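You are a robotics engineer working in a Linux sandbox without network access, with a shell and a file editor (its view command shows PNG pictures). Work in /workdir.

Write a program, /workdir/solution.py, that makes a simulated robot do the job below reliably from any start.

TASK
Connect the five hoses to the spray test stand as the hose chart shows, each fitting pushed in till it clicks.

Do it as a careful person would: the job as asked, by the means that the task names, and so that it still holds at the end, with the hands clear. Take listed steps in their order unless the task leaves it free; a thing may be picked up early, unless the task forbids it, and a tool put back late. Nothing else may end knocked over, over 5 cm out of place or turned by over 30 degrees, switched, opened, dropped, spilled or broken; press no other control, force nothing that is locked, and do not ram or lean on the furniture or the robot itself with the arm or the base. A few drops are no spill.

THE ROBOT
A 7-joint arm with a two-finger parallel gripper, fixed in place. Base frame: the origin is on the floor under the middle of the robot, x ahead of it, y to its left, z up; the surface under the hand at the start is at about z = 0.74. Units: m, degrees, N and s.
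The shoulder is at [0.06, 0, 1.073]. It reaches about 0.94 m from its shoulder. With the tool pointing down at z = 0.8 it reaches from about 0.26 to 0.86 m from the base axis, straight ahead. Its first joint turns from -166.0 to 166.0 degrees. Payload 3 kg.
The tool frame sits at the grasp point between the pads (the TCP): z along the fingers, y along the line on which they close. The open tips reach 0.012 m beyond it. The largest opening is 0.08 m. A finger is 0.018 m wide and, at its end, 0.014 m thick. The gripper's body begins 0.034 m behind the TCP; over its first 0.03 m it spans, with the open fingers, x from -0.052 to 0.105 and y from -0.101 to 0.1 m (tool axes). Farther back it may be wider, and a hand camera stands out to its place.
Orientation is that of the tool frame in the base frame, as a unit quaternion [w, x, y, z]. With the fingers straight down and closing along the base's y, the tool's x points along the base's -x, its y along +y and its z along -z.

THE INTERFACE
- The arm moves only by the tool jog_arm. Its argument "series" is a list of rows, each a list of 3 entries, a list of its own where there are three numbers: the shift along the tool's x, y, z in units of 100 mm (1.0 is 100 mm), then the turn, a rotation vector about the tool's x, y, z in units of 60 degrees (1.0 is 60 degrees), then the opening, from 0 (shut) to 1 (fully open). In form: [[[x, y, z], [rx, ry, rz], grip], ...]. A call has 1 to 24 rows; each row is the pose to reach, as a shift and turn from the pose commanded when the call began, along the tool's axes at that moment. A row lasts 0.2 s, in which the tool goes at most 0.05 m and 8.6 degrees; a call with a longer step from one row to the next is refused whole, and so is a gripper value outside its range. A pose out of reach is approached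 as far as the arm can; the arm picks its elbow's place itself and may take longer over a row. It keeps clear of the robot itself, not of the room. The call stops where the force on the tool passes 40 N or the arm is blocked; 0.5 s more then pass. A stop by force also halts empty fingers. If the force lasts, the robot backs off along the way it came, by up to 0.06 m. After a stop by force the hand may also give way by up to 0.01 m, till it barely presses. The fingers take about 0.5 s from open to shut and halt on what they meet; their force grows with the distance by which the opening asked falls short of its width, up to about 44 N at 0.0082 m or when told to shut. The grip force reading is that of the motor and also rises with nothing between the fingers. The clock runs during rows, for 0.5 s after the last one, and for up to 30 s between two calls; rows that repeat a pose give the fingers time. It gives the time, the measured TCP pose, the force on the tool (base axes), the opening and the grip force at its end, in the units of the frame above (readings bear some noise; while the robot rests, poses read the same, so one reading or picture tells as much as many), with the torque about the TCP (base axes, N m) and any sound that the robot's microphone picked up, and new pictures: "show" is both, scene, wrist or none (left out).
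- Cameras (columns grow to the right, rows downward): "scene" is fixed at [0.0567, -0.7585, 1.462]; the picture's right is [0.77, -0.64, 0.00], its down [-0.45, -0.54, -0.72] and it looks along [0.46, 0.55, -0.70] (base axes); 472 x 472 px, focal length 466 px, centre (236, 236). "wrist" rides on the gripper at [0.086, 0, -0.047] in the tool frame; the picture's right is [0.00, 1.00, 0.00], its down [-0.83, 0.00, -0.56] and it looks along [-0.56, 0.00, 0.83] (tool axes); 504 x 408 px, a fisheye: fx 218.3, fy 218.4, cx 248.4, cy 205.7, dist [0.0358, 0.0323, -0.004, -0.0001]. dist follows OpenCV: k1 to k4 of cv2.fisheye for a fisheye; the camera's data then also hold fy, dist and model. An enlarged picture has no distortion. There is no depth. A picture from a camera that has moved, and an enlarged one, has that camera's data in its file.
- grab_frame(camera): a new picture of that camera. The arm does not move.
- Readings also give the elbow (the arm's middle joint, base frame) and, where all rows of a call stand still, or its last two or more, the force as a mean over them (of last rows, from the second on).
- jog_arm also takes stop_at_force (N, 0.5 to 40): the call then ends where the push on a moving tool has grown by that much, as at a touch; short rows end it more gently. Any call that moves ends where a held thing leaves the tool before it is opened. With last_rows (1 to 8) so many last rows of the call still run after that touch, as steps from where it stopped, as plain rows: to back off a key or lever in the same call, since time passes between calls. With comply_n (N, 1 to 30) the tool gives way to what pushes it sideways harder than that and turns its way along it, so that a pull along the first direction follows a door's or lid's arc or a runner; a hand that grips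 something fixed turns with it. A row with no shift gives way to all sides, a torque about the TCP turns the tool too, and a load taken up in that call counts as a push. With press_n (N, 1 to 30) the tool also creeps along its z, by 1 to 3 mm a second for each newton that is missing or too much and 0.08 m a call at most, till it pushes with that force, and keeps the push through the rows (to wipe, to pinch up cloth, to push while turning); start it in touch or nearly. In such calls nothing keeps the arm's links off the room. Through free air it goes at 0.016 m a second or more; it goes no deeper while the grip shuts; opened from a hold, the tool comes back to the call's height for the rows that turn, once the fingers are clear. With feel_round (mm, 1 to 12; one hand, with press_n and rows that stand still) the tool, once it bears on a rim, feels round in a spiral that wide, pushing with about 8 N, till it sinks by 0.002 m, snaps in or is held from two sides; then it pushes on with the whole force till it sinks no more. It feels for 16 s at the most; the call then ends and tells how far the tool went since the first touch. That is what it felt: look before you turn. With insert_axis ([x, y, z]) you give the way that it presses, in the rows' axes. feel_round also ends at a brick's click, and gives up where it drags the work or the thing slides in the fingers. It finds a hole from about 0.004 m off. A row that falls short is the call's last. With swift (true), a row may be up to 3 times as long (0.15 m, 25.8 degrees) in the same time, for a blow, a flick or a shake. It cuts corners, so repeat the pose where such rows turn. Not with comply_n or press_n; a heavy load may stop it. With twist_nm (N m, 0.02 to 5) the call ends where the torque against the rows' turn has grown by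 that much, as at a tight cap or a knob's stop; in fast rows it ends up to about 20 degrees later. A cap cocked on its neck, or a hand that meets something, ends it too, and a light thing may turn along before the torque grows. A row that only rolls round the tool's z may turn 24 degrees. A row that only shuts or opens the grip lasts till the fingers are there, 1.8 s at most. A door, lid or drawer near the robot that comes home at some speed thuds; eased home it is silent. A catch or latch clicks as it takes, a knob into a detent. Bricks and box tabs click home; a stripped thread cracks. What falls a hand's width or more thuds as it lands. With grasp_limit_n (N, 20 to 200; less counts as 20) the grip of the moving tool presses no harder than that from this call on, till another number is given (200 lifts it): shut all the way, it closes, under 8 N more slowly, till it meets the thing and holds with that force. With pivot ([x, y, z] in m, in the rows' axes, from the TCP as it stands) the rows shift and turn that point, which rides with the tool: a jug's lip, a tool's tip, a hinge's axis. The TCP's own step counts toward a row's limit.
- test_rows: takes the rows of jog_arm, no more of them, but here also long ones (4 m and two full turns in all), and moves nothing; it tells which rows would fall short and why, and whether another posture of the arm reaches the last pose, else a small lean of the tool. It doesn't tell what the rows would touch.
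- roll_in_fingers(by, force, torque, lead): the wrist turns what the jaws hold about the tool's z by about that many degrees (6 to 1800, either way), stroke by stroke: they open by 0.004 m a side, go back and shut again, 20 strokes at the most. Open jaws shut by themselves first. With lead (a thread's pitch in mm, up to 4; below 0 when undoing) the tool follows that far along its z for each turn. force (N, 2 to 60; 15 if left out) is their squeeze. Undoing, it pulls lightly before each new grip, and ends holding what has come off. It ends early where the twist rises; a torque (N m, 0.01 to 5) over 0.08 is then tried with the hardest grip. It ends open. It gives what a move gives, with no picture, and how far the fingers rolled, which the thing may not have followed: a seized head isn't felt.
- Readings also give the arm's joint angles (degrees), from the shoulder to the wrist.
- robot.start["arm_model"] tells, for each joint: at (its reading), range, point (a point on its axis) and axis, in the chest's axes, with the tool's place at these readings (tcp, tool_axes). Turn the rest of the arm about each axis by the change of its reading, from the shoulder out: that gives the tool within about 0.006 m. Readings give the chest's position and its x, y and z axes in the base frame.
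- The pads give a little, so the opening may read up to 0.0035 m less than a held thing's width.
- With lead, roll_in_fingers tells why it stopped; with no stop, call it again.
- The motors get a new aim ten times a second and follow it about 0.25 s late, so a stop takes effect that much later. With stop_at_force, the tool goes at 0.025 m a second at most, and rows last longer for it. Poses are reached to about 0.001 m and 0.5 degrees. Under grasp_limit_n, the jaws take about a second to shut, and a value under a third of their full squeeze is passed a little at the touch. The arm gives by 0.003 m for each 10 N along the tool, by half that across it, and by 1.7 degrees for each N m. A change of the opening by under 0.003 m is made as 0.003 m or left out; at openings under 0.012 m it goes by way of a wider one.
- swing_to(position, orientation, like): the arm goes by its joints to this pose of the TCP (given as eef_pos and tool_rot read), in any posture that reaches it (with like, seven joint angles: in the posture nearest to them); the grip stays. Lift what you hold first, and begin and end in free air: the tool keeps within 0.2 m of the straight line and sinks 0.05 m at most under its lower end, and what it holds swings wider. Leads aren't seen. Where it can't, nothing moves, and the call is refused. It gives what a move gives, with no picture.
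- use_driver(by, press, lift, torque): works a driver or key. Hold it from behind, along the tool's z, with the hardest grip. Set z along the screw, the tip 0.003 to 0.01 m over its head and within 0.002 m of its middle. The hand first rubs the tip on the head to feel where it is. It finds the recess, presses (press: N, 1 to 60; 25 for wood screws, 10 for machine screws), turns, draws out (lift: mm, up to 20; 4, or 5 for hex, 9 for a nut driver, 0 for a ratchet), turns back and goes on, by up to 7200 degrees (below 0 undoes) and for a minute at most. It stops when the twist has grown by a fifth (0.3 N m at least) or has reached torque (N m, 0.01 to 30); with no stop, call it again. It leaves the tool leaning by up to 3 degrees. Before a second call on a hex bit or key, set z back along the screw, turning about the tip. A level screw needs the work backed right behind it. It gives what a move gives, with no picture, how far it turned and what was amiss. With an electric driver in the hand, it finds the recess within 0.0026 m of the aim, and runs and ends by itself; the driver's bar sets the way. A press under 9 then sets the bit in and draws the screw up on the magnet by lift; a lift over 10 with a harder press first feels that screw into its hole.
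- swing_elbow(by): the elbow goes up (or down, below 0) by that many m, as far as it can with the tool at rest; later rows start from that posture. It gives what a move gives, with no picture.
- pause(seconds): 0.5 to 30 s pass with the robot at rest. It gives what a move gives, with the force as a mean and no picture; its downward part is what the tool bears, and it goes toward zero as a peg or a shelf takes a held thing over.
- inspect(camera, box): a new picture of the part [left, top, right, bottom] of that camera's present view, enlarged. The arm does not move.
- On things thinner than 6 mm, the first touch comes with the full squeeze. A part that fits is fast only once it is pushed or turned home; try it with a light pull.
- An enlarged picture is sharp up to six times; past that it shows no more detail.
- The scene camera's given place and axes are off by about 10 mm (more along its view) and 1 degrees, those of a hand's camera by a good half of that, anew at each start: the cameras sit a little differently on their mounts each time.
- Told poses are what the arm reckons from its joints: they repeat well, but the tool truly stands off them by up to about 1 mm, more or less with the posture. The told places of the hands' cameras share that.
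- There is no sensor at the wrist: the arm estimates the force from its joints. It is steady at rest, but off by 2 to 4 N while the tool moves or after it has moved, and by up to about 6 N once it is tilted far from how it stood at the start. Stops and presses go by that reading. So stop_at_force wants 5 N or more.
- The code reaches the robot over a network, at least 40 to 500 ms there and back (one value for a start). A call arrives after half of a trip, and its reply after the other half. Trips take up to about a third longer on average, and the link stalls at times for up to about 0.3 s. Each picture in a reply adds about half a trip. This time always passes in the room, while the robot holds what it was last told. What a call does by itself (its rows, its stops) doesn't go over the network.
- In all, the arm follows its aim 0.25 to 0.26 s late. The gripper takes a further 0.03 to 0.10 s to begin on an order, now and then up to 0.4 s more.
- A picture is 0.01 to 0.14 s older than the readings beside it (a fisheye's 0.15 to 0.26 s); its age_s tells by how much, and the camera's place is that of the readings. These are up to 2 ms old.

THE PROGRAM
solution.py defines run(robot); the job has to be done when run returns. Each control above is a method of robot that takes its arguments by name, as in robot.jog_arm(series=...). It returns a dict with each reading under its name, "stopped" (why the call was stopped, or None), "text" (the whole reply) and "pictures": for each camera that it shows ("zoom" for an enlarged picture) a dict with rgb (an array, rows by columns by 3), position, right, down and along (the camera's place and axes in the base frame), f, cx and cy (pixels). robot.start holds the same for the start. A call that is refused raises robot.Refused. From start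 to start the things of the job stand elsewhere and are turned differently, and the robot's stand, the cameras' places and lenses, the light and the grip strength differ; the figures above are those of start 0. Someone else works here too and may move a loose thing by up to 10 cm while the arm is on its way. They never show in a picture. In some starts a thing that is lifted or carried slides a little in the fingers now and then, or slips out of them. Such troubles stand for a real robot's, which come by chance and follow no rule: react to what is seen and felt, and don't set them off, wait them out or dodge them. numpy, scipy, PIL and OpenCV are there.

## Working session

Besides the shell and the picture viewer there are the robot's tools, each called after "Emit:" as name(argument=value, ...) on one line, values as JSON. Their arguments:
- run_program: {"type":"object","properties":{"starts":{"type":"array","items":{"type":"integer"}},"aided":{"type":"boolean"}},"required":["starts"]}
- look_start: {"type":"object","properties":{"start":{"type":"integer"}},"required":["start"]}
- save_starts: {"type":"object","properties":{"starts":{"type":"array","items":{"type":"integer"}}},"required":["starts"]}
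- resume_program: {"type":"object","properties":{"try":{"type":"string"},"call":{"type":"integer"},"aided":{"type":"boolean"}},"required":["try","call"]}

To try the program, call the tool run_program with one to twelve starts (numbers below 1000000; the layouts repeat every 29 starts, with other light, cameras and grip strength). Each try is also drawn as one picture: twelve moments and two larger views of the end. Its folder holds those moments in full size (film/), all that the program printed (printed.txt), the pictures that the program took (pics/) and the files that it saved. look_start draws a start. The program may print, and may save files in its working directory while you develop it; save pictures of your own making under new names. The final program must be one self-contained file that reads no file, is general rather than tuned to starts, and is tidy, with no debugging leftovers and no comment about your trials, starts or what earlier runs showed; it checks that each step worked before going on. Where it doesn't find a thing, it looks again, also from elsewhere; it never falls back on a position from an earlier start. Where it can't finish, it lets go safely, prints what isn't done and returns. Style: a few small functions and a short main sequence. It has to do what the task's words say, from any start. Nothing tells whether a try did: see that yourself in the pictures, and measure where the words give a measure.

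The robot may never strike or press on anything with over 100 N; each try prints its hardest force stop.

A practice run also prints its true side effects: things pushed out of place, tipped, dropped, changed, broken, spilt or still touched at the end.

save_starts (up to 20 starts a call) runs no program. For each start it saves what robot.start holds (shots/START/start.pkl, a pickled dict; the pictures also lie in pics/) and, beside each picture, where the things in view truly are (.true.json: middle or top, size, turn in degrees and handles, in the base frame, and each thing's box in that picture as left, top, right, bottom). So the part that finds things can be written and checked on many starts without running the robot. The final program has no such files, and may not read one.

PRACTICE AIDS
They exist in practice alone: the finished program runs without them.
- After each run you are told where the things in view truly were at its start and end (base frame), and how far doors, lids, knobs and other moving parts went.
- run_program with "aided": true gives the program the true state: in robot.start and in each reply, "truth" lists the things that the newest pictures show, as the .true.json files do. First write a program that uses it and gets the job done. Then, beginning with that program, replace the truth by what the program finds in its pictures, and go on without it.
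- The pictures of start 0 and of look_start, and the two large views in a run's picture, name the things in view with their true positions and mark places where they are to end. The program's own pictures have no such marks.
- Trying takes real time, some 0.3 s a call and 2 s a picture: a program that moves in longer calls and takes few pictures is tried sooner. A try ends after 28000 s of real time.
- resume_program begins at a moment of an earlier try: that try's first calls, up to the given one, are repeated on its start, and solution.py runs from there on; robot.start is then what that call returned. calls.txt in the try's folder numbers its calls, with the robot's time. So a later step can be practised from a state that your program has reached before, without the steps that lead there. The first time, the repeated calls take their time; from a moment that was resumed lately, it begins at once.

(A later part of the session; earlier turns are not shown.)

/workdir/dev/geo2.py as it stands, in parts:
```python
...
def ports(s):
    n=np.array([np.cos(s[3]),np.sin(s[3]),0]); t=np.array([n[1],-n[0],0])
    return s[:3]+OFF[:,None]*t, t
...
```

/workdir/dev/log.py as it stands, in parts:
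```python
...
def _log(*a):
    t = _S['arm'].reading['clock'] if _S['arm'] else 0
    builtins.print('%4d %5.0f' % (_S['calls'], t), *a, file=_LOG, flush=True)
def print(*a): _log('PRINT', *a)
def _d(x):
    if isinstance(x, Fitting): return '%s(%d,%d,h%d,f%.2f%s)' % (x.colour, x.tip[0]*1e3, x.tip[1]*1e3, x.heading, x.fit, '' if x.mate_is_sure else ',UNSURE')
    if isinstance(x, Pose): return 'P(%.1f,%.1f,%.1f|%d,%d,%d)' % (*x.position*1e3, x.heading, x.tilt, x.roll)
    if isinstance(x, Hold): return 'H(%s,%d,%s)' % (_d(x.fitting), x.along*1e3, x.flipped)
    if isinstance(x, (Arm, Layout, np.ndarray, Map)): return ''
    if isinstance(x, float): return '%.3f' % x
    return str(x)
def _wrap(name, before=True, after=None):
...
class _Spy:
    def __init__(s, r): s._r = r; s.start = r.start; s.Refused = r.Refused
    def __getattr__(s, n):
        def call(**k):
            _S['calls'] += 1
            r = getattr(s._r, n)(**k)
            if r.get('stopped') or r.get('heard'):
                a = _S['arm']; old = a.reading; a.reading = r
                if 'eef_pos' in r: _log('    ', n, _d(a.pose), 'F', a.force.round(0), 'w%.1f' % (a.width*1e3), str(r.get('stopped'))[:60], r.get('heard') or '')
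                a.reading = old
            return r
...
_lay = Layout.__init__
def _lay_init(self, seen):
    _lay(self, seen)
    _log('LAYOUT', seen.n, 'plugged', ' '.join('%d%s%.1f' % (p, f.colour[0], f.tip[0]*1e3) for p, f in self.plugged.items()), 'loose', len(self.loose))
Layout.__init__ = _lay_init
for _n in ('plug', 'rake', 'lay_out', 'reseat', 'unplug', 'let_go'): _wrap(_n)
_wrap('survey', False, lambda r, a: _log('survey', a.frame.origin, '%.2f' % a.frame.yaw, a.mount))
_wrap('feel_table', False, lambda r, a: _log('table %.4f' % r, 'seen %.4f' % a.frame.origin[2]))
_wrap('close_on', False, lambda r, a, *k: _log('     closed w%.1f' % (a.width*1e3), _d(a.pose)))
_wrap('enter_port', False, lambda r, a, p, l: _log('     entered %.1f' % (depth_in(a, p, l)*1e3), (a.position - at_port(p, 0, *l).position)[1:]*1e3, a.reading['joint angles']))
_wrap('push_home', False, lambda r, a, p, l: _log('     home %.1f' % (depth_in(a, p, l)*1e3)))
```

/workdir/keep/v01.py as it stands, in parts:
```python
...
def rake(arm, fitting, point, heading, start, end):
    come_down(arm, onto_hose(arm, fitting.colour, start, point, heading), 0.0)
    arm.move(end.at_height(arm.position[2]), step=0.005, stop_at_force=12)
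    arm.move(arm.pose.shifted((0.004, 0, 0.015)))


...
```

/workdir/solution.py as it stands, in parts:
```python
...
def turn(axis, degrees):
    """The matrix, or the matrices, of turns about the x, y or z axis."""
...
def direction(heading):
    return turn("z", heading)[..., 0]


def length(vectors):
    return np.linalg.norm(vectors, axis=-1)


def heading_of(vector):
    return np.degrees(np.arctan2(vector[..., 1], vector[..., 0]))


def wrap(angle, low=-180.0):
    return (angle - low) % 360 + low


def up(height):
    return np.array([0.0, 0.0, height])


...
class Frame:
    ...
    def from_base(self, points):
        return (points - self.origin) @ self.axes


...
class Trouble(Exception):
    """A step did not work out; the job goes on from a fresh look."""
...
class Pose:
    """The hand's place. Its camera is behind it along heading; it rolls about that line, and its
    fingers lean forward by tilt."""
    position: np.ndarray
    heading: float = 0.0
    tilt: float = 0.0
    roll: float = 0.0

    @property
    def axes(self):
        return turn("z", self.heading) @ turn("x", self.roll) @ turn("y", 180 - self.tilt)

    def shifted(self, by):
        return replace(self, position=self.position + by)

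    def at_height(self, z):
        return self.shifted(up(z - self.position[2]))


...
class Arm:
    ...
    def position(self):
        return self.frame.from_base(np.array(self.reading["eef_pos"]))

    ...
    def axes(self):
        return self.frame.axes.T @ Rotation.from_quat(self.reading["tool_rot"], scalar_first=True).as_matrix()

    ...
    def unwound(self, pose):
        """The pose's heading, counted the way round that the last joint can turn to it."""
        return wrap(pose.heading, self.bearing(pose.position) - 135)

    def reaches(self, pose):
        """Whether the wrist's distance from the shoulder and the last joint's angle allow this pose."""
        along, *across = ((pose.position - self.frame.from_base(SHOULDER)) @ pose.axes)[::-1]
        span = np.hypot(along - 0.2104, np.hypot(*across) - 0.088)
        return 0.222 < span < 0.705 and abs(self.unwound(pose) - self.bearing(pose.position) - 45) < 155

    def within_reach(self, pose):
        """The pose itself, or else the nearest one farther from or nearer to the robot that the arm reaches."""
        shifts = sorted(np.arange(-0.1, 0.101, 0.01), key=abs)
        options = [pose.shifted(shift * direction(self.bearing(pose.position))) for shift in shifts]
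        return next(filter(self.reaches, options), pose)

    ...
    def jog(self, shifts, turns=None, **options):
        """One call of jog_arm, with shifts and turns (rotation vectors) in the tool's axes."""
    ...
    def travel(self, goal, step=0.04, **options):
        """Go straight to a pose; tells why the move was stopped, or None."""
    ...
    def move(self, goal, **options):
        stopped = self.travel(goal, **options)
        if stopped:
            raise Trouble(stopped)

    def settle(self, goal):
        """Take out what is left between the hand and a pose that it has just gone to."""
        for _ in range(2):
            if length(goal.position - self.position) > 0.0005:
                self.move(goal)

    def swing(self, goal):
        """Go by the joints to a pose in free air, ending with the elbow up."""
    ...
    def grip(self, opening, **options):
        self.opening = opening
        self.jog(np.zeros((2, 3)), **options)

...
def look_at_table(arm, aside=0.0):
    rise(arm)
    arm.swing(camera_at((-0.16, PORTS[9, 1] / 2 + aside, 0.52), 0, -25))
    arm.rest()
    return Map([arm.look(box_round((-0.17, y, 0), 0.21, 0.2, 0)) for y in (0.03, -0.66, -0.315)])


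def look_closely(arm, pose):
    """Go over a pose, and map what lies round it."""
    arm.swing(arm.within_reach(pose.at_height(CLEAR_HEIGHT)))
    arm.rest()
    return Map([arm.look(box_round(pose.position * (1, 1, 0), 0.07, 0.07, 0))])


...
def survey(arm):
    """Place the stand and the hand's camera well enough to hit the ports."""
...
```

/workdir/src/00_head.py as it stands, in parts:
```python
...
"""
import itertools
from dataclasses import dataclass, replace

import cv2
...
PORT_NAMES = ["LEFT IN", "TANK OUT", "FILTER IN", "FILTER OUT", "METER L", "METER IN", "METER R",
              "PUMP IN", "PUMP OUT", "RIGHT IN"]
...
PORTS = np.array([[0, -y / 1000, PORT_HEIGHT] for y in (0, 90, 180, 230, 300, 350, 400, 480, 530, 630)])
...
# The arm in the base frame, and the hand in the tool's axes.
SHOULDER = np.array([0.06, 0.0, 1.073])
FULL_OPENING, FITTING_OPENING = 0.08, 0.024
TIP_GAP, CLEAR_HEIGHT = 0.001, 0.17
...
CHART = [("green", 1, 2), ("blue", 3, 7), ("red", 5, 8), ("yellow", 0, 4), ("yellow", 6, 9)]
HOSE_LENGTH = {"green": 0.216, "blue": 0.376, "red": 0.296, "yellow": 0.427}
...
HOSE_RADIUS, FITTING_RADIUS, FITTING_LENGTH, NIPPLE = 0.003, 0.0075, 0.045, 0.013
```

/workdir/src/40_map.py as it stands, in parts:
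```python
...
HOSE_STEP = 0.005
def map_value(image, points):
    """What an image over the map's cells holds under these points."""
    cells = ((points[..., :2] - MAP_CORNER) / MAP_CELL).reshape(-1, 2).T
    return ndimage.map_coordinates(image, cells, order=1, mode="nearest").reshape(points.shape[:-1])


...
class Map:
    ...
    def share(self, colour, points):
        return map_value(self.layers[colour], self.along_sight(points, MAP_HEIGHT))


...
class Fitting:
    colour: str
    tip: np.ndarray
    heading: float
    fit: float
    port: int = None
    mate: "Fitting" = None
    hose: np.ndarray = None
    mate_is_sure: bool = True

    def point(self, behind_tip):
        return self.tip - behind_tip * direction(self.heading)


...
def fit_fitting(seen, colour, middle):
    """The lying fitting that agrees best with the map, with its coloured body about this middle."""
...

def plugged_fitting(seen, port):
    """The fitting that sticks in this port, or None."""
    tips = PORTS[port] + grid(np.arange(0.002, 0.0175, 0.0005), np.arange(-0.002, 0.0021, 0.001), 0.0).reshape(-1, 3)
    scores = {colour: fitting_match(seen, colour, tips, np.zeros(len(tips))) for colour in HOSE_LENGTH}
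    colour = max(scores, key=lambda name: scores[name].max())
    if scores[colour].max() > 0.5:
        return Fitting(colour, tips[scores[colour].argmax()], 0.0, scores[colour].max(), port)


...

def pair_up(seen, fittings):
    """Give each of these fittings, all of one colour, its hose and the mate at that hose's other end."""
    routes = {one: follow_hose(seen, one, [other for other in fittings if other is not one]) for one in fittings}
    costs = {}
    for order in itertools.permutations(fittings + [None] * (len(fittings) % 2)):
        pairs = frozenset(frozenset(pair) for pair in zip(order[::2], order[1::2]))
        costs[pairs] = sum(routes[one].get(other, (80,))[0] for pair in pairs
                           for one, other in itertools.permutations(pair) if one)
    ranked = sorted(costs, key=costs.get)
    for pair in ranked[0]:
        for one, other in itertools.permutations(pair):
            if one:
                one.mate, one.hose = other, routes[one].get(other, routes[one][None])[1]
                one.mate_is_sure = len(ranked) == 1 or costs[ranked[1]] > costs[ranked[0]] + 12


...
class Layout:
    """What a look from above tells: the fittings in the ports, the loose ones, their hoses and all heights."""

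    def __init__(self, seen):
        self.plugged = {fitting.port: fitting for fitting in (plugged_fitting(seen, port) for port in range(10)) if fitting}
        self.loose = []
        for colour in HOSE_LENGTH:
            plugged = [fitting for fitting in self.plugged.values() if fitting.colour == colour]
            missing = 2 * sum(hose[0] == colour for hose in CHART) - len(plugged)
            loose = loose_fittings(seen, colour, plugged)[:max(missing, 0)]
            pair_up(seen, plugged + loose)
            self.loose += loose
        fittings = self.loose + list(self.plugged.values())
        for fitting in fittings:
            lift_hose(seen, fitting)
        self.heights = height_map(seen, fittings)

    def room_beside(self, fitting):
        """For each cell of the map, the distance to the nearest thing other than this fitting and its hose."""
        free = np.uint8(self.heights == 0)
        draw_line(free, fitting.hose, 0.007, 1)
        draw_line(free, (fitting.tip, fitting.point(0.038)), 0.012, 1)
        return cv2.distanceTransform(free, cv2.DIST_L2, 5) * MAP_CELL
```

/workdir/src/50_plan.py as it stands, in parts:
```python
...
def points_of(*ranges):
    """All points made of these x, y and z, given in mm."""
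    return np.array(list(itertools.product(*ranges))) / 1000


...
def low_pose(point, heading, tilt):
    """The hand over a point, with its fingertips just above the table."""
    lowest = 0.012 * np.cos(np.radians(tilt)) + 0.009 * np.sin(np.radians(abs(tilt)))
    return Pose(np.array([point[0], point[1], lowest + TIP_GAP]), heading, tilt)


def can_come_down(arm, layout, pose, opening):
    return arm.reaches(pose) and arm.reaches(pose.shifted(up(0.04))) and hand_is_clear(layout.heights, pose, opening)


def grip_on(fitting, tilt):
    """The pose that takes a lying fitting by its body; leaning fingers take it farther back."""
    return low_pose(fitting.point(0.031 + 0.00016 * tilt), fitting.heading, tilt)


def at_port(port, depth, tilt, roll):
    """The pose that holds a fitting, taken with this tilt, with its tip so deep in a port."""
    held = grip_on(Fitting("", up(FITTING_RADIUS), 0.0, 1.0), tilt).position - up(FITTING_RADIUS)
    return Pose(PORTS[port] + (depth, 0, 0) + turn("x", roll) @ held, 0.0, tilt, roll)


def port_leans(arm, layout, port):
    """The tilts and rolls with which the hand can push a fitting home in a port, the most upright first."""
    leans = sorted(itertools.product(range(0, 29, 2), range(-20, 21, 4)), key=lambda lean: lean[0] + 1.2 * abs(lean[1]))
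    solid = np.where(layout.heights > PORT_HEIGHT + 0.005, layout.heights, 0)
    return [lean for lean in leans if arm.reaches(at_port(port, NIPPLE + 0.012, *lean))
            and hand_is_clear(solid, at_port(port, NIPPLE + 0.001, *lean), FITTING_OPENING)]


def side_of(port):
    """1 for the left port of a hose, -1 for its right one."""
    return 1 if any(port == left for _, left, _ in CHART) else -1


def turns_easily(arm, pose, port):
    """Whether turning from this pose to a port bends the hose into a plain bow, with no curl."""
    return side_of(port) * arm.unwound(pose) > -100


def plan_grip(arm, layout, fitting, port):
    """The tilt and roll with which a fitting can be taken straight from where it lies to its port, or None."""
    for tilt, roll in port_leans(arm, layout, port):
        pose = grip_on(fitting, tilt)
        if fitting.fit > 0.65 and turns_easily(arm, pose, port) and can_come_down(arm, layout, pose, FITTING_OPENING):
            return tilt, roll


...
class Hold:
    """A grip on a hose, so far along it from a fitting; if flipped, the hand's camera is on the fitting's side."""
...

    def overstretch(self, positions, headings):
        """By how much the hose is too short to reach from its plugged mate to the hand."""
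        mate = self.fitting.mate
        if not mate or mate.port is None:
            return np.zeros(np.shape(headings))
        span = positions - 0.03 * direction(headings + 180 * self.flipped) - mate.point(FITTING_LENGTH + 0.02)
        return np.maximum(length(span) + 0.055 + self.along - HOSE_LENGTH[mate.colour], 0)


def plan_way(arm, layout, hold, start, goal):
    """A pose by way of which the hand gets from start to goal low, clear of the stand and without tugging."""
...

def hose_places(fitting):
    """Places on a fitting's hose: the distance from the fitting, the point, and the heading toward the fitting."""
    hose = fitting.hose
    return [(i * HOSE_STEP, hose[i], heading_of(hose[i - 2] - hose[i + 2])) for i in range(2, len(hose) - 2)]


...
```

Emit:
resume_program(try="013_start14", call=362)

```text
start 14: the program ran to its end; ended at 591 s after 6 calls; force stops 0; side effects: sp red hose b is still touched; picture: runs/018_start14/film.png
truly, at the start (base frame, m): green hose middle [0.508, -0.116, 0.744]; green hose fitting middle [0.471, 0.009, 0.748], turned -130.0 degrees; green hose fitting middle [0.545, -0.241, 0.748], turned -131.0 degrees; blue hose middle [0.478, -0.282, 0.743]; blue hose fitting middle [0.428, -0.078, 0.748], turned -157.0 degrees; blue hose fitting middle [0.527, -0.487, 0.748], turned -158.0 degrees; red hose middle [0.452, -0.479, 0.743]; red hose fitting middle [0.467, -0.31, 0.748], turned -171.0 degrees; red hose fitting middle [0.437, -0.649, 0.748], turned -169.0 degrees; yellow hose middle [0.386, -0.221, 0.743]; yellow hose fitting middle [0.359, 0.013, 0.748], turned -168.0 degrees; yellow hose fitting middle [0.412, -0.455, 0.748], turned -168.0 degrees; yellow hose middle [0.331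, -0.369, 0.743]; yellow hose fitting middle [0.283, -0.138, 0.748], turned -163.0 degrees; yellow hose fitting middle [0.379, -0.599, 0.748], turned -162.0 degrees
truly, at the end (base frame, m): green hose middle [0.501, -0.102, 0.768]; green hose fitting middle [0.57, -0.06, 0.776], turned -81.0 degrees; green hose fitting middle [0.57, -0.15, 0.776], turned -92.0 degrees; blue hose middle [0.478, -0.323, 0.758]; blue hose fitting middle [0.57, -0.2, 0.776], turned -86.0 degrees; blue hose fitting middle [0.57, -0.45, 0.776], turned -92.0 degrees; red hose middle [0.49, -0.408, 0.759]; red hose fitting middle [0.57, -0.32, 0.776], turned 88.0 degrees; red hose fitting middle [0.569, -0.5, 0.775], turned -124.0 degrees; yellow hose middle [0.384, -0.221, 0.743]; yellow hose fitting middle [0.359, 0.013, 0.748], turned -174.0 degrees; yellow hose fitting middle [0.412, -0.455, 0.748], turned -174.0 degrees; yellow hose middle [0.331, -0.369, 0.743]; yellow hose fitting middle [0.283, -0.138, 0.748], turned -168.0 degrees; yellow hose fitting middle [0.379, -0.599, 0.748], turned -168.0 degrees; hose chart middle [0.857, -0.34, 0.873], turned -93.0 degrees
start [ 9.2 -0.5 -1.4] [-2.9  1.7  0.7] [0.11, 0.16, -0.01] None stopped in row 12: the force o 585.3
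load [ 9.2 -0.6 -1.4] [-15.4   5.3   4.3] [0.13, 0.06, 0.1] None None 586.9
step [ 9.2 -0.5 -1.4] [-16.    3.4   4.1] [0.15, 0.04, 0.08] None None 587.8
step [ 9.2 -0.5 -1.3] [-17.5   4.6   3.3] [0.14, 0.09, 0.11] None None 588.7
step [ 9.3 -0.5 -1.3] [-20.8   3.7   3.8] [0.13, 0.09, 0.08] None None 589.6
step [11.  -0.3 -1.2] [-17.2   0.7   2.3] [0.08, 0.21, 0.0] None None 590.4
step [11.9 -0.4 -1.3] [-16.4   0.4   1.1] [0.11, 0.17, -0.01] snap None 591.3
```

```bash
cd /workdir && cat > src/60_act.py <<'E'


# ---------------------------------------------------------------- handling hoses

def rise(arm):
    """Straight up out of the hoses, and on to a height from which the arm can swing."""
    for z in (0.08, CLEAR_HEIGHT):
        if arm.position[2] < z - 0.005:
            arm.move(arm.within_reach(arm.pose.at_height(z)))


def come_down(arm, pose, opening):
    """Lower the fingers to a pose, the last stretch slowly and stopping at a touch."""
    arm.opening = opening
    arm.move(pose.shifted(up(0.04)))
    arm.move(pose.shifted(up(0.017)), step=0.012)
    arm.travel(pose, step=0.0025, stop_at_force=6)
    if arm.position[2] > pose.position[2] + 0.0022:
        raise Trouble("something lies under the fingers")
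    arm.settle(pose)


def close_on(arm, thickness, force):
    arm.grip(0.0, grasp_limit_n=force)
    check_hold(arm, thickness)


def check_hold(arm, thickness):
    if not thickness - 0.0035 < arm.width < thickness + 0.002:
        raise Trouble(f"the fingers stand {arm.width * 1000:.0f} mm apart")


def onto_hose(arm, colour, pose, place):
    """A pose that was planned at a place of a hose, moved to where a close look shows that hose."""
    near = look_closely(arm, pose)
    shifts = np.arange(-0.005, 0.0051, 0.0005)[:, None] * direction(place.heading + 90)
    patch = points_of((-6, -3, 0, 3, 6), np.linspace(-3, 3, 7), [0]) @ turn("z", place.heading).T
    shares = near.share(colour, place.point + shifts[:, None] + patch).mean(1) - 10 * length(shifts)
    if shares.max() < 0.5:
        raise Trouble("the hose is no longer where it was")
    return pose.shifted(shifts[shares.argmax()])


def carry(arm, layout, hold, goal):
    """Lift what the fingers hold and take it to goal, stopping if the hose catches or pulls taut."""
    lifted = arm.pose.shifted(up(0.03))
    for pose in (lifted, plan_way(arm, layout, hold, lifted, goal), goal):
        arm.move(pose, step=0.02, stop_at_force=14)
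        check_hold(arm, hold.thickness)


def set_down(arm, pose):
    """Lower what the fingers hold, and open them so wide that a bent hose cannot wedge between them."""
    arm.travel(pose.shifted(up(0.002)), step=0.005, stop_at_force=8)
    arm.grip(0.045)


def lay_down(arm, layout, hold, goal):
    """Carry a hose's end to a spot, drawing it out straight as it comes down."""
    ahead = np.clip(hold.along, 0, 0.03) * direction(goal.heading + 180 * hold.flipped)
    carry(arm, layout, hold, goal.shifted(ahead + up(0.035)))
    set_down(arm, goal)


def rake_out(arm, rake):
    come_down(arm, onto_hose(arm, rake.fitting.colour, rake.start, rake.place), 0.0)
    arm.move(rake.end, step=0.005, stop_at_force=12)
    arm.move(arm.pose.shifted((0.004, 0, 0.015)))


def lay_out(arm, layout, pinch, goal):
    come_down(arm, onto_hose(arm, pinch.hold.fitting.colour, pinch.pose, pinch.place), pinch.opening)
    close_on(arm, pinch.hold.thickness, 20)
    lay_down(arm, layout, pinch.hold, goal)


def take(arm, fitting, tilt):
    near = look_closely(arm, grip_on(fitting, tilt))
    found = fit_fitting(near, fitting.colour, fitting.point(0.032))
    if found.fit < 0.65 or length(found.tip - fitting.tip) > 0.008:
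        raise Trouble("the fitting is no longer where it was")
    come_down(arm, grip_on(found, tilt), FITTING_OPENING)
    close_on(arm, 2 * FITTING_RADIUS, 200)


def depth_in(arm, port, lean):
    return arm.position[0] - at_port(port, 0.0, *lean).position[0]


def nudge(arm, shift):
    """A small move from where the hand is told to be; tells whether something clicked."""
    arm.jog([shift @ arm.axes])
    return "snap" in str(arm.reading.get("heard"))


def push_home(arm, port, lean):
    """Push the held fitting into the port before it, giving way to side forces; tells whether it clicked."""
    idle, felt = arm.force, False
    arm.travel(at_port(port, 0.005, *lean), step=0.002, stop_at_force=9)
    clicked = "snap" in str(arm.reading.get("heard"))
    for _ in range(24):
        force = arm.force - idle
        if clicked or -force[0] > 33 or arm.width < FITTING_RADIUS:
            break
        if -force[0] > 12 and depth_in(arm, port, lean) < 0.0045 and not felt:
            nudge(arm, force * (1, 0, 0) / ARM_STIFFNESS)
            arm.jog(np.zeros((4, 3)), press_n=9, feel_round=6, insert_axis=arm.axes[0].tolist())
            felt, clicked = True, "snap" in str(arm.reading.get("heard"))
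        else:
            clicked = nudge(arm, np.r_[0.0015 if -force[0] < 24 else 0.001, np.clip(force[1:] / 8000, -0.0008, 0.0008)])
    if clicked:
        nudge(arm, np.array([0.001, 0, 0]))
    nudge(arm, np.array([min(arm.force[0] - idle[0] + 2, 0) / ARM_STIFFNESS, 0, 0]))
    return clicked


def pull_out(arm, layout, fitting, port):
    """Draw the held fitting back from a port, and lay it on the table."""
    arm.move(arm.pose.shifted((-0.025, 0, 0)), step=0.0015, stop_at_force=36)
    check_hold(arm, 2 * FITTING_RADIUS)
    lay_down(arm, layout, Hold(fitting), plan_lay(arm, layout, Hold(fitting), arm.pose, port, np.zeros))


def seat(arm, layout, fitting, port, lean):
    if not push_home(arm, port, lean):
        check_hold(arm, 2 * FITTING_RADIUS)
        pull_out(arm, layout, fitting, port)
        raise Trouble("the fitting did not click")
    arm.grip(FITTING_OPENING)
    arm.move(arm.pose.shifted((-0.006, 0, 0.035)), step=0.015)


def plug(arm, layout, fitting, port, lean):
    take(arm, fitting, lean[0])
    before = at_port(port, -0.01, *lean)
    carry(arm, layout, Hold(fitting), before.shifted(up(0.032)))
    arm.move(before, step=0.005, stop_at_force=10)
    arm.settle(before)
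    check_hold(arm, 2 * FITTING_RADIUS)
    seat(arm, layout, fitting, port, lean)


def unplug(arm, layout, fitting):
    leans = port_leans(arm, layout, fitting.port)
    if not leans:
        raise Trouble("a port cannot be got at")
    pose = at_port(fitting.port, fitting.tip[0], *leans[0])
    arm.swing(arm.within_reach(pose.shifted((-0.04, 0, 0)).at_height(CLEAR_HEIGHT)))
    come_down(arm, pose, FITTING_OPENING)
    close_on(arm, 2 * FITTING_RADIUS, 200)
    pull_out(arm, layout, fitting, fitting.port)


def let_go(arm):
    """After a setback: lower what the fingers still hold, clear of the stand, open them and rise."""
    if arm.opening == 0 and arm.width > 0.002:
        back = arm.pose.shifted((min(-0.06 - arm.position[0], 0), 0, 0))
        arm.travel(back, step=0.005, stop_at_force=10)
        set_down(arm, low_pose(arm.position, back.heading, back.tilt))
    elif arm.opening == 0:
        arm.grip(FITTING_OPENING)
    rise(arm)
E
cat > src/70_main.py <<'E'


# ---------------------------------------------------------------- the job

RANDOM = np.random.default_rng(0)


def far_end(fitting):
    """The fitting's mate; where none was seen, a stand-in at the hose's end that is only good for pulling it out."""
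    if fitting.mate:
        return fitting.mate
    heading = heading_of(fitting.hose[-1] - fitting.hose[-4])
    return Fitting(fitting.colour, fitting.hose[-1] + FITTING_LENGTH * direction(heading), heading, 0.0,
                   mate=fitting, hose=fitting.hose[::-1])


def misplaced(layout, clicked):
    """A fitting that sticks in a port but is not home or does not belong there, or None."""
    for colour, *ports in CHART:
        for port, partner in (ports[::-1], ports):
            fitting = layout.plugged.get(port)
            if not fitting:
                continue
            wrong_mate = fitting.mate and (fitting.mate.port not in (partner, None) or (
                fitting.mate.port is None and partner in layout.plugged and layout.plugged[partner].colour == colour))
            if fitting.colour != colour or wrong_mate or port not in clicked or fitting.tip[0] < NIPPLE - 0.0032:
                return fitting


def open_jobs(layout, favourite):
    """For each hose that is not done, its loose ends with their ports. Half done hoses come first, and
    then those nearest to the stand, since each plugged hose makes it harder to get at what lies there."""
    jobs = []
    for colour in HOSE_LENGTH:
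        pairs = [ports for name, *ports in CHART if name == colour and not set(ports) <= set(layout.plugged)]
        begun = [(layout.plugged[a], b) for ports in pairs for a, b in (ports, ports[::-1]) if a in layout.plugged]
        jobs += [(1.0, [(far_end(plugged), port)]) for plugged, port in begun]
        loose = [fitting for fitting in layout.loose if fitting.colour == colour]
        for fitting in loose if pairs and not begun else ():
            ends = sorted((fitting, far_end(fitting)), key=lambda end: end.tip[1])
            is_left = fitting.hose[:, 1].mean() >= np.mean([other.hose[:, 1].mean() for other in loose])
            if fitting is ends[0] or not fitting.mate:
                jobs.append((np.percentile(fitting.hose[:, 0], 75) + 0.1 * (colour == favourite),
                             list(zip(ends, pairs[0 if is_left else -1][::-1]))))
    return [ends for _, ends in sorted(jobs, key=lambda job: -job[0])]


def work_on(arm, layout, ends, setbacks):
    """Plug one of these ends in and tell its port; if none can be gripped well, bring one to where it can."""
    def chance(count=None):
        return RANDOM.uniform(0, 0.02 * max(setbacks - 1, 0), count)

    for fitting, port in ends:
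        lean = plan_grip(arm, layout, fitting, port)
        if lean and setbacks % 5 != 4:
            plug(arm, layout, fitting, port, lean)
            return port
    plans = [(plan, port) for fitting, port in ends for planner in (plan_pinch, plan_rake)
             if (plan := planner(arm, layout, fitting, chance))]
    if not plans:
        raise Trouble("the hose cannot be got at")
    plan, port = min(plans, key=lambda option: option[0].cost)
    if isinstance(plan, Rake):
        rake_out(arm, plan)
    else:
        lay_out(arm, layout, plan, plan_lay(arm, layout, plan.hold, plan.pose, port, chance))


def connect_hoses(arm, clicked):
    """Look and take one step, over and over, till a look shows every port filled as the chart asks."""
    setbacks, favourite = 0, None
    for _ in range(70):
        try:
            layout = Layout(look_at_table(arm, aside=(0, 0.06, -0.06)[setbacks // 3 % 3]), clicked)
            clicked &= set(layout.plugged)
            wrong, jobs = misplaced(layout, clicked), open_jobs(layout, favourite)
            if wrong:
                clicked.discard(wrong.port)
                unplug(arm, layout, wrong)
            elif len(clicked) == len(PORTS) or setbacks > 16:
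                return
            elif not jobs:
                raise Trouble("a hose was not found")
            else:
                ends = jobs[max(setbacks - 5, 0) // 3 % len(jobs)]
                favourite, port = ends[0][0].colour, work_on(arm, layout, ends, setbacks)
                if port is not None:
                    clicked.add(port)
                    setbacks = -1
        except Trouble as trouble:
            print("Setback:", trouble)
            recover(arm)
        setbacks += 1


def recover(arm):
    for _ in range(2):
        try:
            return let_go(arm)
        except Trouble:
            arm.grip(max(arm.opening, FITTING_OPENING))


def run(robot):
    arm, clicked = Arm(robot), set()
    for _ in range(3):
        try:
            survey(arm)
            connect_hoses(arm, clicked)
            break
        except Trouble as trouble:
            print("Setback:", trouble)
    recover(arm)
    missing = [name for port, name in enumerate(PORT_NAMES) if port not in clicked]
    print("Not connected: " + ", ".join(missing) if missing else "All five hoses are connected.")
E
python - <<'E'
p='/workdir/src/00_head.py'; s=open(p).read()
s=s.replace("SHOULDER = np.array([0.06, 0.0, 1.073])","SHOULDER, ARM_STIFFNESS = np.array([0.06, 0.0, 1.073]), 3000")
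open(p,'w').write(s)

p='/workdir/src/40_map.py'; s=open(p).read()
s=s.replace("    mate_is_sure: bool = True\n","")
s=s.replace('''def plugged_fitting(seen, port):''','''def plugged_fitting(seen, port, expected):''').replace("if scores[colour].max() > 0.5:","if scores[colour].max() > (0.35 if expected else 0.55):")
s=s.replace('''        costs[pairs] = sum(routes[one].get(other, (80,))[0] for pair in pairs
                           for one, other in itertools.permutations(pair) if one)
    ranked = sorted(costs, key=costs.get)
    for pair in ranked[0]:
''','''        costs[pairs] = sum(routes[one].get(other, (80,))[0] - 20 * as_charted(one, other) for pair in pairs
                           for one, other in itertools.permutations(pair) if one)
    for pair in min(costs, key=costs.get):
''').replace("                one.mate_is_sure = len(ranked) == 1 or costs[ranked[1]] > costs[ranked[0]] + 12\n","")
s=s.replace('''def pair_up(''','''def as_charted(one, other):
    return bool(other) and any({one.port, other.port} == set(hose[1:]) for hose in CHART)


def pair_up(''')
s=s.replace('''    def __init__(self, seen):
        self.plugged = {fitting.port: fitting for fitting in (plugged_fitting(seen, port) for port in range(10)) if fitting}
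''','''    def __init__(self, seen, clicked=()):
        found = (plugged_fitting(seen, port, port in clicked) for port in range(len(PORTS)))
        self.plugged = {fitting.port: fitting for fitting in found if fitting}
''')
open(p,'w').write(s)

p='/workdir/src/50_plan.py'; s=open(p).read()
s=s.replace("return side_of(port) * arm.unwound(pose) > -100","return side_of(port) * arm.unwound(pose) > -90")
s=s.replace('''    def overstretch(''','''    @property
    def thickness(self):
        return 2 * (HOSE_RADIUS if self.along > 0 else FITTING_RADIUS)

    def overstretch(''')
a=s.index('def hose_places')
s=s[:a]+'''Place = namedtuple("Place", "along point heading")
Pinch = namedtuple("Pinch", "cost hold place pose opening")
Rake = namedtuple("Rake", "cost fitting place start end")


def hose_places(fitting):
    """Places on a fitting's hose: the distance from the fitting, the point, and the heading toward the fitting."""
    hose = fitting.hose
    return [Place(i * HOSE_STEP, hose[i], heading_of(hose[i - 2] - hose[i + 2])) for i in range(2, len(hose) - 2)]


def plan_pinch(arm, layout, fitting, chance):
    """The best way to pinch a hose near its fitting, or None."""
    options = []
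    for place, skew, flipped, tilt in itertools.product(
            hose_places(fitting), (0, -15, 15, -30, 30, -45, 45), (False, True), (0, 10, -10)):
        cost = place.along + 0.00002 * skew ** 2 + 0.002 * abs(tilt) + 0.005 * flipped + 5 * (place.point[2] - HOSE_RADIUS)
        opening = 0.015 / np.cos(np.radians(skew)) + 0.018 * np.tan(np.radians(abs(skew)))
        pose = low_pose(place.point, place.heading + skew + 180 * flipped, tilt)
        options.append(Pinch(cost + chance(), Hold(fitting, place.along, flipped), place, pose, opening))
    options.sort(key=lambda pinch: pinch.cost)
    return next((pinch for pinch in options if can_come_down(arm, layout, pinch.pose, pinch.opening)), None)


def plan_rake(arm, layout, fitting, chance):
    """The best way to draw a hose away from the stand with shut fingers, or None."""
    room, options = layout.room_beside(fitting), []
    for place, gap, tilt in itertools.product(hose_places(fitting), (0.014, 0.02, 0.028), (10, 15, 0, 25)):
        x, y, z = place.point
        if x > -0.11 and z < 0.01 and 35 < abs(place.heading) < 145:
            start, end = low_pose((x + gap, y), 0, tilt), low_pose((min(x - 0.04, -0.1), y), 0, tilt)
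            swept = (map_value(room, np.linspace(place.point, end.position - (0.015, 0, 0), 12)) < 0.012).mean()
            options.append(Rake(0.12 + abs(place.along - 0.06) + 0.2 * swept + gap + chance(), fitting, place, start, end))
    options.sort(key=lambda rake: rake.cost)
    return next((rake for rake in options if can_come_down(arm, layout, rake.start, 0) and arm.reaches(rake.end)), None)


def plan_lay(arm, layout, hold, start, port, chance):
    """Where to lay a hose's end down, so that its fitting lies free, stays put and can be taken to its port."""
    fitting, room = hold.fitting, layout.room_beside(hold.fitting)
    options = points_of(range(-290, -60, 15), range(-840, 200, 15), range(-180, 180, 15))
    places, headings = options * (1, 1, 0), options[:, 2] * 1000
    turned = wrap(headings + 180 * hold.flipped - start.heading)
    bodies = places + (min(hold.along, 0.08) + 0.014) * direction(headings)
    radius = length((bodies - arm.frame.from_base(np.zeros(3)))[:, :2])
    tethered = fitting.mate and fitting.mate.port is not None
    still = len(fitting.hose) - 10 if tethered else min(len(fitting.hose) - 1, round((hold.along + 0.25) / HOSE_STEP))
    chords = places - fitting.hose[still] * (1, 1, 0)
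    excesses = [(5, bodies[:, 0] + 0.135), (5, -0.28 - bodies[:, 0]), (5, 0.41 - radius), (5, radius - 0.78),
                (4, 0.04 - map_value(room, bodies)), (2, 0.025 - map_value(room, places)),
                (0.002, abs(wrap(headings - heading_of(chords))) - 30),
                (1, 0.85 * (still * HOSE_STEP - hold.along) - length(chords)),
                (0.004, abs(wrap(headings - 70)) - 100 if side_of(port) > 0 else abs(wrap(headings + 35)) - 65),
                (2 * (hold.along > 0.06), hold.along + 0.06 - length(places - fitting.point(0.03))),
                (20, hold.overstretch(places, headings + 180 * hold.flipped))]
    costs = (0.4 * length(places - start.position * (1, 1, 0)) + 0.0003 * abs(turned) + chance(len(places))
             + sum(weight * np.maximum(excess, 0) for weight, excess in excesses))
    for best in np.argsort(costs)[:3000]:
        goal = low_pose(places[best], start.heading + turned[best], start.tilt)
        plain_turn = abs(arm.unwound(goal) - arm.unwound(start)) <= 180
        if plain_turn and can_come_down(arm, layout, goal.shifted(up(0.007)), 0.016):
            return goal
    raise Trouble("there is no room to lay a hose down")
'''
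open(p,'w').write(s)
p='/workdir/src/00_head.py'; s=open(p).read()
s=s.replace("import itertools\n","import itertools\nfrom collections import namedtuple\n")
open(p,'w').write(s)

p='/workdir/dev/log.py'; s=open(p).read()
s=s.replace("'%s(%d,%d,h%d,f%.2f%s)' % (x.colour, x.tip[0]*1e3, x.tip[1]*1e3, x.heading, x.fit, '' if x.mate_is_sure else ',UNSURE')","'%s(%d,%d,h%d,f%.2f)' % (x.colour, x.tip[0]*1e3, x.tip[1]*1e3, x.heading, x.fit)")
s=s.replace("    if isinstance(x, (Arm,","    if isinstance(x, Pinch): return '%s %s o%d' % (_d(x.hold), _d(x.pose), x.opening*1e3)\n    if isinstance(x, Rake): return '%s s%d %s %s' % (_d(x.fitting), x.place.along*1e3, _d(x.start), _d(x.end))\n    if isinstance(x, (Arm,")
s=s.replace("def _lay_init(self, seen):\n    _lay(self, seen)","def _lay_init(self, seen, *a):\n    _lay(self, seen, *a)")
s=s.replace("('plug', 'rake', 'lay_out', 'reseat', 'unplug', 'let_go')","('plug', 'rake_out', 'lay_out', 'pull_out', 'unplug')")
s=s.replace("_wrap('close_on'","#_wrap('close_on'").replace("_wrap('push_home', False, lambda r, a, p, l: _log('     home %.1f' % (depth_in(a, p, l)*1e3)))",
"""_wrap('nudge', False, lambda r, a, s: _S.setdefault('f', []).append('%d' % -a.force[0]))
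_wrap('push_home', False, lambda r, a, p, l: _log('     home %s %.1f' % (r, depth_in(a, p, l)*1e3), ((a.position - at_port(p, 0, *l).position)[1:]*1e3).round(1), ' '.join(_S.pop('f', [])), a.force.round(0), 'j6 %d' % a.reading['joint angles'][5]))""")
s=s.replace("if r.get('stopped') or r.get('heard'):","if r.get('stopped') or r.get('heard') not in (None, 'snap'):")
s=s.replace("str(r.get('stopped'))[:60]","str(r.get('stopped')).replace('stopped in ', '').replace('the force on the tool ', '')[:50]")
open(p,'w').write(s)
E
cat src/*.py dev/log.py > solution.py && python -c "import solution" && rm -f log.txt && cp solution.py keep/v02.py
```

```text
(no output)
```

Emit:
run_program(starts=[8,10,11,16,20,29])

```text
start 8: the program ran to its end; ended at 1316 s after 901 calls; force stops 0; side effects: none; picture: runs/019_start8/film.png
truly, at the start (base frame, m): green hose middle [0.213, 0.596, 0.747]; green hose fitting middle [0.098, 0.656, 0.748], turned -25.0 degrees; green hose fitting middle [0.314, 0.515, 0.748], turned -6.0 degrees; blue hose middle [0.202, 0.604, 0.745]; blue hose fitting middle [-0.003, 0.563, 0.748], turned -80.0 degrees; blue hose fitting middle [0.404, 0.661, 0.748], turned 73.0 degrees; red hose middle [0.502, 0.535, 0.744]; red hose fitting middle [0.388, 0.412, 0.748], turned 136.0 degrees; red hose fitting middle [0.648, 0.613, 0.748], turned -76.0 degrees; yellow hose middle [0.267, 0.633, 0.743]; yellow hose fitting middle [0.033, 0.622, 0.748], turned -81.0 degrees; yellow hose fitting middle [0.501, 0.659, 0.748], turned -78.0 degrees; yellow hose middle [0.335, 0.432, 0.743]; yellow hose fitting middle [0.099, 0.442, 0.748], turned -87.0 degrees; yellow hose fitting middle [0.57, 0.423, 0.748], turned -87.0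 degrees
truly, at the end (base frame, m): green hose middle [0.104, 0.6, 0.77]; green hose fitting middle [0.06, 0.67, 0.776], turned 179.0 degrees; green hose fitting middle [0.15, 0.67, 0.776], turned -129.0 degrees; blue hose middle [0.322, 0.577, 0.76]; blue hose fitting middle [0.2, 0.67, 0.776], turned 1.0 degrees; blue hose fitting middle [0.45, 0.67, 0.776], turned 0.0 degrees; red hose middle [0.407, 0.59, 0.759]; red hose fitting middle [0.32, 0.67, 0.776], turned 170.0 degrees; red hose fitting middle [0.5, 0.67, 0.776], turned -1.0 degrees; yellow hose middle [0.123, 0.573, 0.755]; yellow hose fitting middle [-0.03, 0.67, 0.776], turned 10.0 degrees; yellow hose fitting middle [0.27, 0.67, 0.776], turned 6.0 degrees; yellow hose middle [0.483, 0.559, 0.757]; yellow hose fitting middle [0.37, 0.67, 0.776], turned -128.0 degrees; yellow hose fitting middle [0.6, 0.67, 0.776], turned -178.0 degrees

start 10: the program ran to its end; ended at 926 s after 637 calls; force stops 0; side effects: none; picture: runs/019_start10/film.png
truly, at the start (base frame, m): green hose middle [0.5, -0.225, 0.746]; green hose fitting middle [0.549, -0.106, 0.748], turned -177.0 degrees; green hose fitting middle [0.419, -0.324, 0.748], turned -141.0 degrees; blue hose middle [0.503, -0.274, 0.743]; blue hose fitting middle [0.452, -0.07, 0.748], turned -164.0 degrees; blue hose fitting middle [0.554, -0.479, 0.748], turned -161.0 degrees; red hose middle [0.501, -0.585, 0.743]; red hose fitting middle [0.47, -0.417, 0.748], turned -156.0 degrees; red hose fitting middle [0.53, -0.753, 0.748], turned -154.0 degrees; yellow hose middle [0.389, -0.337, 0.743]; yellow hose fitting middle [0.362, -0.103, 0.748], turned -173.0 degrees; yellow hose fitting middle [0.414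, -0.571, 0.748], turned -175.0 degrees; yellow hose middle [0.363, -0.448, 0.743]; yellow hose fitting middle [0.324, -0.216, 0.748], turned -160.0 degrees; yellow hose fitting middle [0.382, -0.682, 0.748], turned -170.0 degrees
truly, at the end (base frame, m): green hose middle [0.5, -0.203, 0.77]; green hose fitting middle [0.57, -0.16, 0.777], turned -94.0 degrees; green hose fitting middle [0.57, -0.25, 0.776], turned -5.0 degrees; blue hose middle [0.478, -0.427, 0.756]; blue hose fitting middle [0.57, -0.3, 0.776], turned -35.0 degrees; blue hose fitting middle [0.57, -0.55, 0.776], turned -92.0 degrees; red hose middle [0.49, -0.507, 0.763]; red hose fitting middle [0.57, -0.42, 0.776], turned 90.0 degrees; red hose fitting middle [0.57, -0.6, 0.776], turned 90.0 degrees; yellow hose middle [0.473, -0.219, 0.757]; yellow hose fitting middle [0.57, -0.07, 0.776], turned 90.0 degrees; yellow hose fitting middle [0.57, -0.37, 0.776], turned -90.0 degrees; yellow hose middle [0.458, -0.584, 0.757]; yellow hose fitting middle [0.57, -0.47, 0.775], turned 5.0 degrees; yellow hose fitting middle [0.569, -0.7, 0.776], turned 91.0 degrees

start 11: the program ran to its end; ended at 1131 s after 759 calls; force stops 0; side effects: none; picture: runs/019_start11/film.png
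truly, at the start (base frame, m): green hose middle [0.592, -0.084, 0.744]; green hose fitting middle [0.582, 0.046, 0.748], turned -120.0 degrees; green hose fitting middle [0.601, -0.214, 0.748], turned -108.0 degrees; blue hose middle [0.584, -0.268, 0.745]; blue hose fitting middle [0.55, -0.061, 0.748], turned -155.0 degrees; blue hose fitting middle [0.596, -0.477, 0.748], turned -86.0 degrees; red hose middle [0.568, -0.499, 0.743]; red hose fitting middle [0.61, -0.335, 0.748], turned 170.0 degrees; red hose fitting middle [0.54, -0.668, 0.748], turned -172.0 degrees; yellow hose middle [0.504, -0.294, 0.745]; yellow hose fitting middle [0.456, -0.067, 0.748], turned -178.0 degrees; yellow hose fitting middle [0.588, -0.514, 0.749], turned 1.0 degrees; yellow hose middle [0.454, -0.385, 0.743]; yellow hose fitting middle [0.429, -0.15, 0.748], turned -167.0 degrees; yellow hose fitting middle [0.48, -0.619, 0.748], turned -162.0 degrees
truly, at the end (base frame, m): green hose middle [0.55, -0.056, 0.77]; green hose fitting middle [0.62, -0.01, 0.776], turned 81.0 degrees; green hose fitting middle [0.62, -0.1, 0.776], turned -91.0 degrees; blue hose middle [0.527, -0.277, 0.766]; blue hose fitting middle [0.62, -0.15, 0.776], turned -90.0 degrees; blue hose fitting middle [0.62, -0.4, 0.776], turned -91.0 degrees; red hose middle [0.539, -0.356, 0.761]; red hose fitting middle [0.619, -0.27, 0.776], turned -83.0 degrees; red hose fitting middle [0.62, -0.45, 0.776], turned -162.0 degrees; yellow hose middle [0.521, -0.069, 0.757]; yellow hose fitting middle [0.62, 0.08, 0.776], turned -89.0 degrees; yellow hose fitting middle [0.62, -0.22, 0.776], turned -90.0 degrees; yellow hose middle [0.509, -0.431, 0.757]; yellow hose fitting middle [0.62, -0.32, 0.776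], turned -98.0 degrees; yellow hose fitting middle [0.62, -0.55, 0.776], turned 125.0 degrees

start 16: the program ran to its end; ended at 1882 s after 1100 calls; force stops 1, the hardest at 40 N; side effects: none; picture: runs/019_start16/film.png
truly, at the start (base frame, m): green hose middle [0.491, -0.093, 0.744]; green hose fitting middle [0.517, 0.035, 0.748], turned -158.0 degrees; green hose fitting middle [0.466, -0.221, 0.748], turned -159.0 degrees; blue hose middle [0.532, -0.405, 0.743]; blue hose fitting middle [0.535, -0.194, 0.748], turned -171.0 degrees; blue hose fitting middle [0.53, -0.615, 0.748], turned -172.0 degrees; red hose middle [0.487, -0.496, 0.743]; red hose fitting middle [0.478, -0.326, 0.748], turned -163.0 degrees; red hose fitting middle [0.495, -0.667, 0.748], turned -161.0 degrees; yellow hose middle [0.507, -0.3, 0.743]; yellow hose fitting middle [0.508, -0.064, 0.748], turned -175.0 degrees; yellow hose fitting middle [0.507, -0.535, 0.748], turned -174.0 degrees; yellow hose middle [0.397, -0.289, 0.743]; yellow hose fitting middle [0.449, -0.059, 0.748], turned 173.0 degrees; yellow hose fitting middle [0.346, -0.519, 0.748], turned 173.0 degrees
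truly, at the end (base frame, m): green hose middle [0.5, -0.155, 0.772]; green hose fitting middle [0.57, -0.11, 0.776], turned -91.0 degrees; green hose fitting middle [0.57, -0.2, 0.776], turned -90.0 degrees; blue hose middle [0.48, -0.372, 0.757]; blue hose fitting middle [0.57, -0.25, 0.776], turned 90.0 degrees; blue hose fitting middle [0.57, -0.5, 0.776], turned 91.0 degrees; red hose middle [0.434, -0.493, 0.753]; red hose fitting middle [0.371, -0.351, 0.748], turned 7.0 degrees; red hose fitting middle [0.57, -0.55, 0.776], turned 92.0 degrees; yellow hose middle [0.404, -0.453, 0.748]; yellow hose fitting middle [0.29, -0.248, 0.748], turned 21.0 degrees; yellow hose fitting middle [0.534, -0.648, 0.748], turned -142.0 degrees; yellow hose middle [0.458, -0.523, 0.758]; yellow hose fitting middle [0.57, -0.42, 0.776], turned 99.0 degrees; yellow hose fitting middle [0.57, -0.65, 0.776], turned 93.0 degrees

start 20: the program ran to its end; ended at 1506 s after 1090 calls; force stops 0; side effects: none; picture: runs/019_start20/film.png
truly, at the start (base frame, m): green hose middle [0.057, 0.552, 0.744]; green hose fitting middle [-0.073, 0.567, 0.748], turned -64.0 degrees; green hose fitting middle [0.186, 0.536, 0.748], turned -65.0 degrees; blue hose middle [0.334, 0.515, 0.743]; blue hose fitting middle [0.123, 0.513, 0.748], turned -80.0 degrees; blue hose fitting middle [0.544, 0.516, 0.748], turned -81.0 degrees; red hose middle [0.408, 0.597, 0.743]; red hose fitting middle [0.238, 0.597, 0.748], turned -76.0 degrees; red hose fitting middle [0.579, 0.597, 0.748], turned -74.0 degrees; yellow hose middle [0.38, 0.558, 0.743]; yellow hose fitting middle [0.148, 0.599, 0.748], turned -95.0 degrees; yellow hose fitting middle [0.611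, 0.516, 0.748], turned -94.0 degrees; yellow hose middle [0.428, 0.417, 0.743]; yellow hose fitting middle [0.195, 0.384, 0.748], turned -77.0 degrees; yellow hose fitting middle [0.661, 0.45, 0.748], turned -76.0 degrees
truly, at the end (base frame, m): green hose middle [0.103, 0.551, 0.769]; green hose fitting middle [0.06, 0.62, 0.776], turned -2.0 degrees; green hose fitting middle [0.15, 0.621, 0.776], turned -178.0 degrees; blue hose middle [0.314, 0.5, 0.756]; blue hose fitting middle [0.115, 0.483, 0.748], turned 81.0 degrees; blue hose fitting middle [0.45, 0.621, 0.776], turned -1.0 degrees; red hose middle [0.407, 0.54, 0.765]; red hose fitting middle [0.32, 0.62, 0.776], turned 36.0 degrees; red hose fitting middle [0.5, 0.621, 0.776], turned -169.0 degrees; yellow hose middle [0.118, 0.52, 0.758]; yellow hose fitting middle [-0.03, 0.62, 0.776], turned 177.0 degrees; yellow hose fitting middle [0.269, 0.62, 0.776], turned -2.0 degrees; yellow hose middle [0.484, 0.509, 0.756]; yellow hose fitting middle [0.37, 0.62, 0.776], turned 0.0 degrees; yellow hose fitting middle [0.6, 0.621, 0.776], turned -104.0 degrees

start 29: the program ran to its end; ended at 503 s after 300 calls; force stops 0; side effects: none; picture: runs/019_start29/film.png
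truly, at the start (base frame, m): green hose middle [0.536, -0.166, 0.744]; green hose fitting middle [0.548, -0.036, 0.748], turned -130.0 degrees; green hose fitting middle [0.523, -0.296, 0.748], turned -170.0 degrees; blue hose middle [0.481, -0.276, 0.743]; blue hose fitting middle [0.504, -0.067, 0.748], turned -179.0 degrees; blue hose fitting middle [0.459, -0.485, 0.748], turned -177.0 degrees; red hose middle [0.506, -0.309, 0.743]; red hose fitting middle [0.527, -0.14, 0.748], turned -9.0 degrees; red hose fitting middle [0.494, -0.479, 0.748], turned -176.0 degrees; yellow hose middle [0.38, -0.226, 0.745]; yellow hose fitting middle [0.414, 0.005, 0.748], turned 176.0 degrees; yellow hose fitting middle [0.304, -0.444, 0.748], turned -118.0 degrees; yellow hose middle [0.328, -0.301, 0.743]; yellow hose fitting middle [0.283, -0.07, 0.748], turned -163.0 degrees; yellow hose fitting middle [0.357, -0.532, 0.748], turned -161.0 degrees
truly, at the end (base frame, m): green hose middle [0.454, -0.087, 0.763]; green hose fitting middle [0.407, 0.001, 0.748], turned -19.0 degrees; green hose fitting middle [0.57, -0.1, 0.776], turned -93.0 degrees; blue hose middle [0.421, -0.285, 0.743]; blue hose fitting middle [0.415, -0.079, 0.748], turned -170.0 degrees; blue hose fitting middle [0.368, -0.485, 0.748], turned 164.0 degrees; red hose middle [0.434, -0.309, 0.743]; red hose fitting middle [0.443, -0.142, 0.748], turned -169.0 degrees; red hose fitting middle [0.388, -0.472, 0.748], turned 165.0 degrees; yellow hose middle [0.36, -0.22, 0.745]; yellow hose fitting middle [0.391, 0.013, 0.748], turned 174.0 degrees; yellow hose fitting middle [0.31, -0.449, 0.748], turned -24.0 degrees; yellow hose middle [0.328, -0.301, 0.743]; yellow hose fitting middle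 [0.283, -0.071, 0.748], turned -171.0 degrees; yellow hose fitting middle [0.356, -0.534, 0.748], turned -179.0 degrees
```

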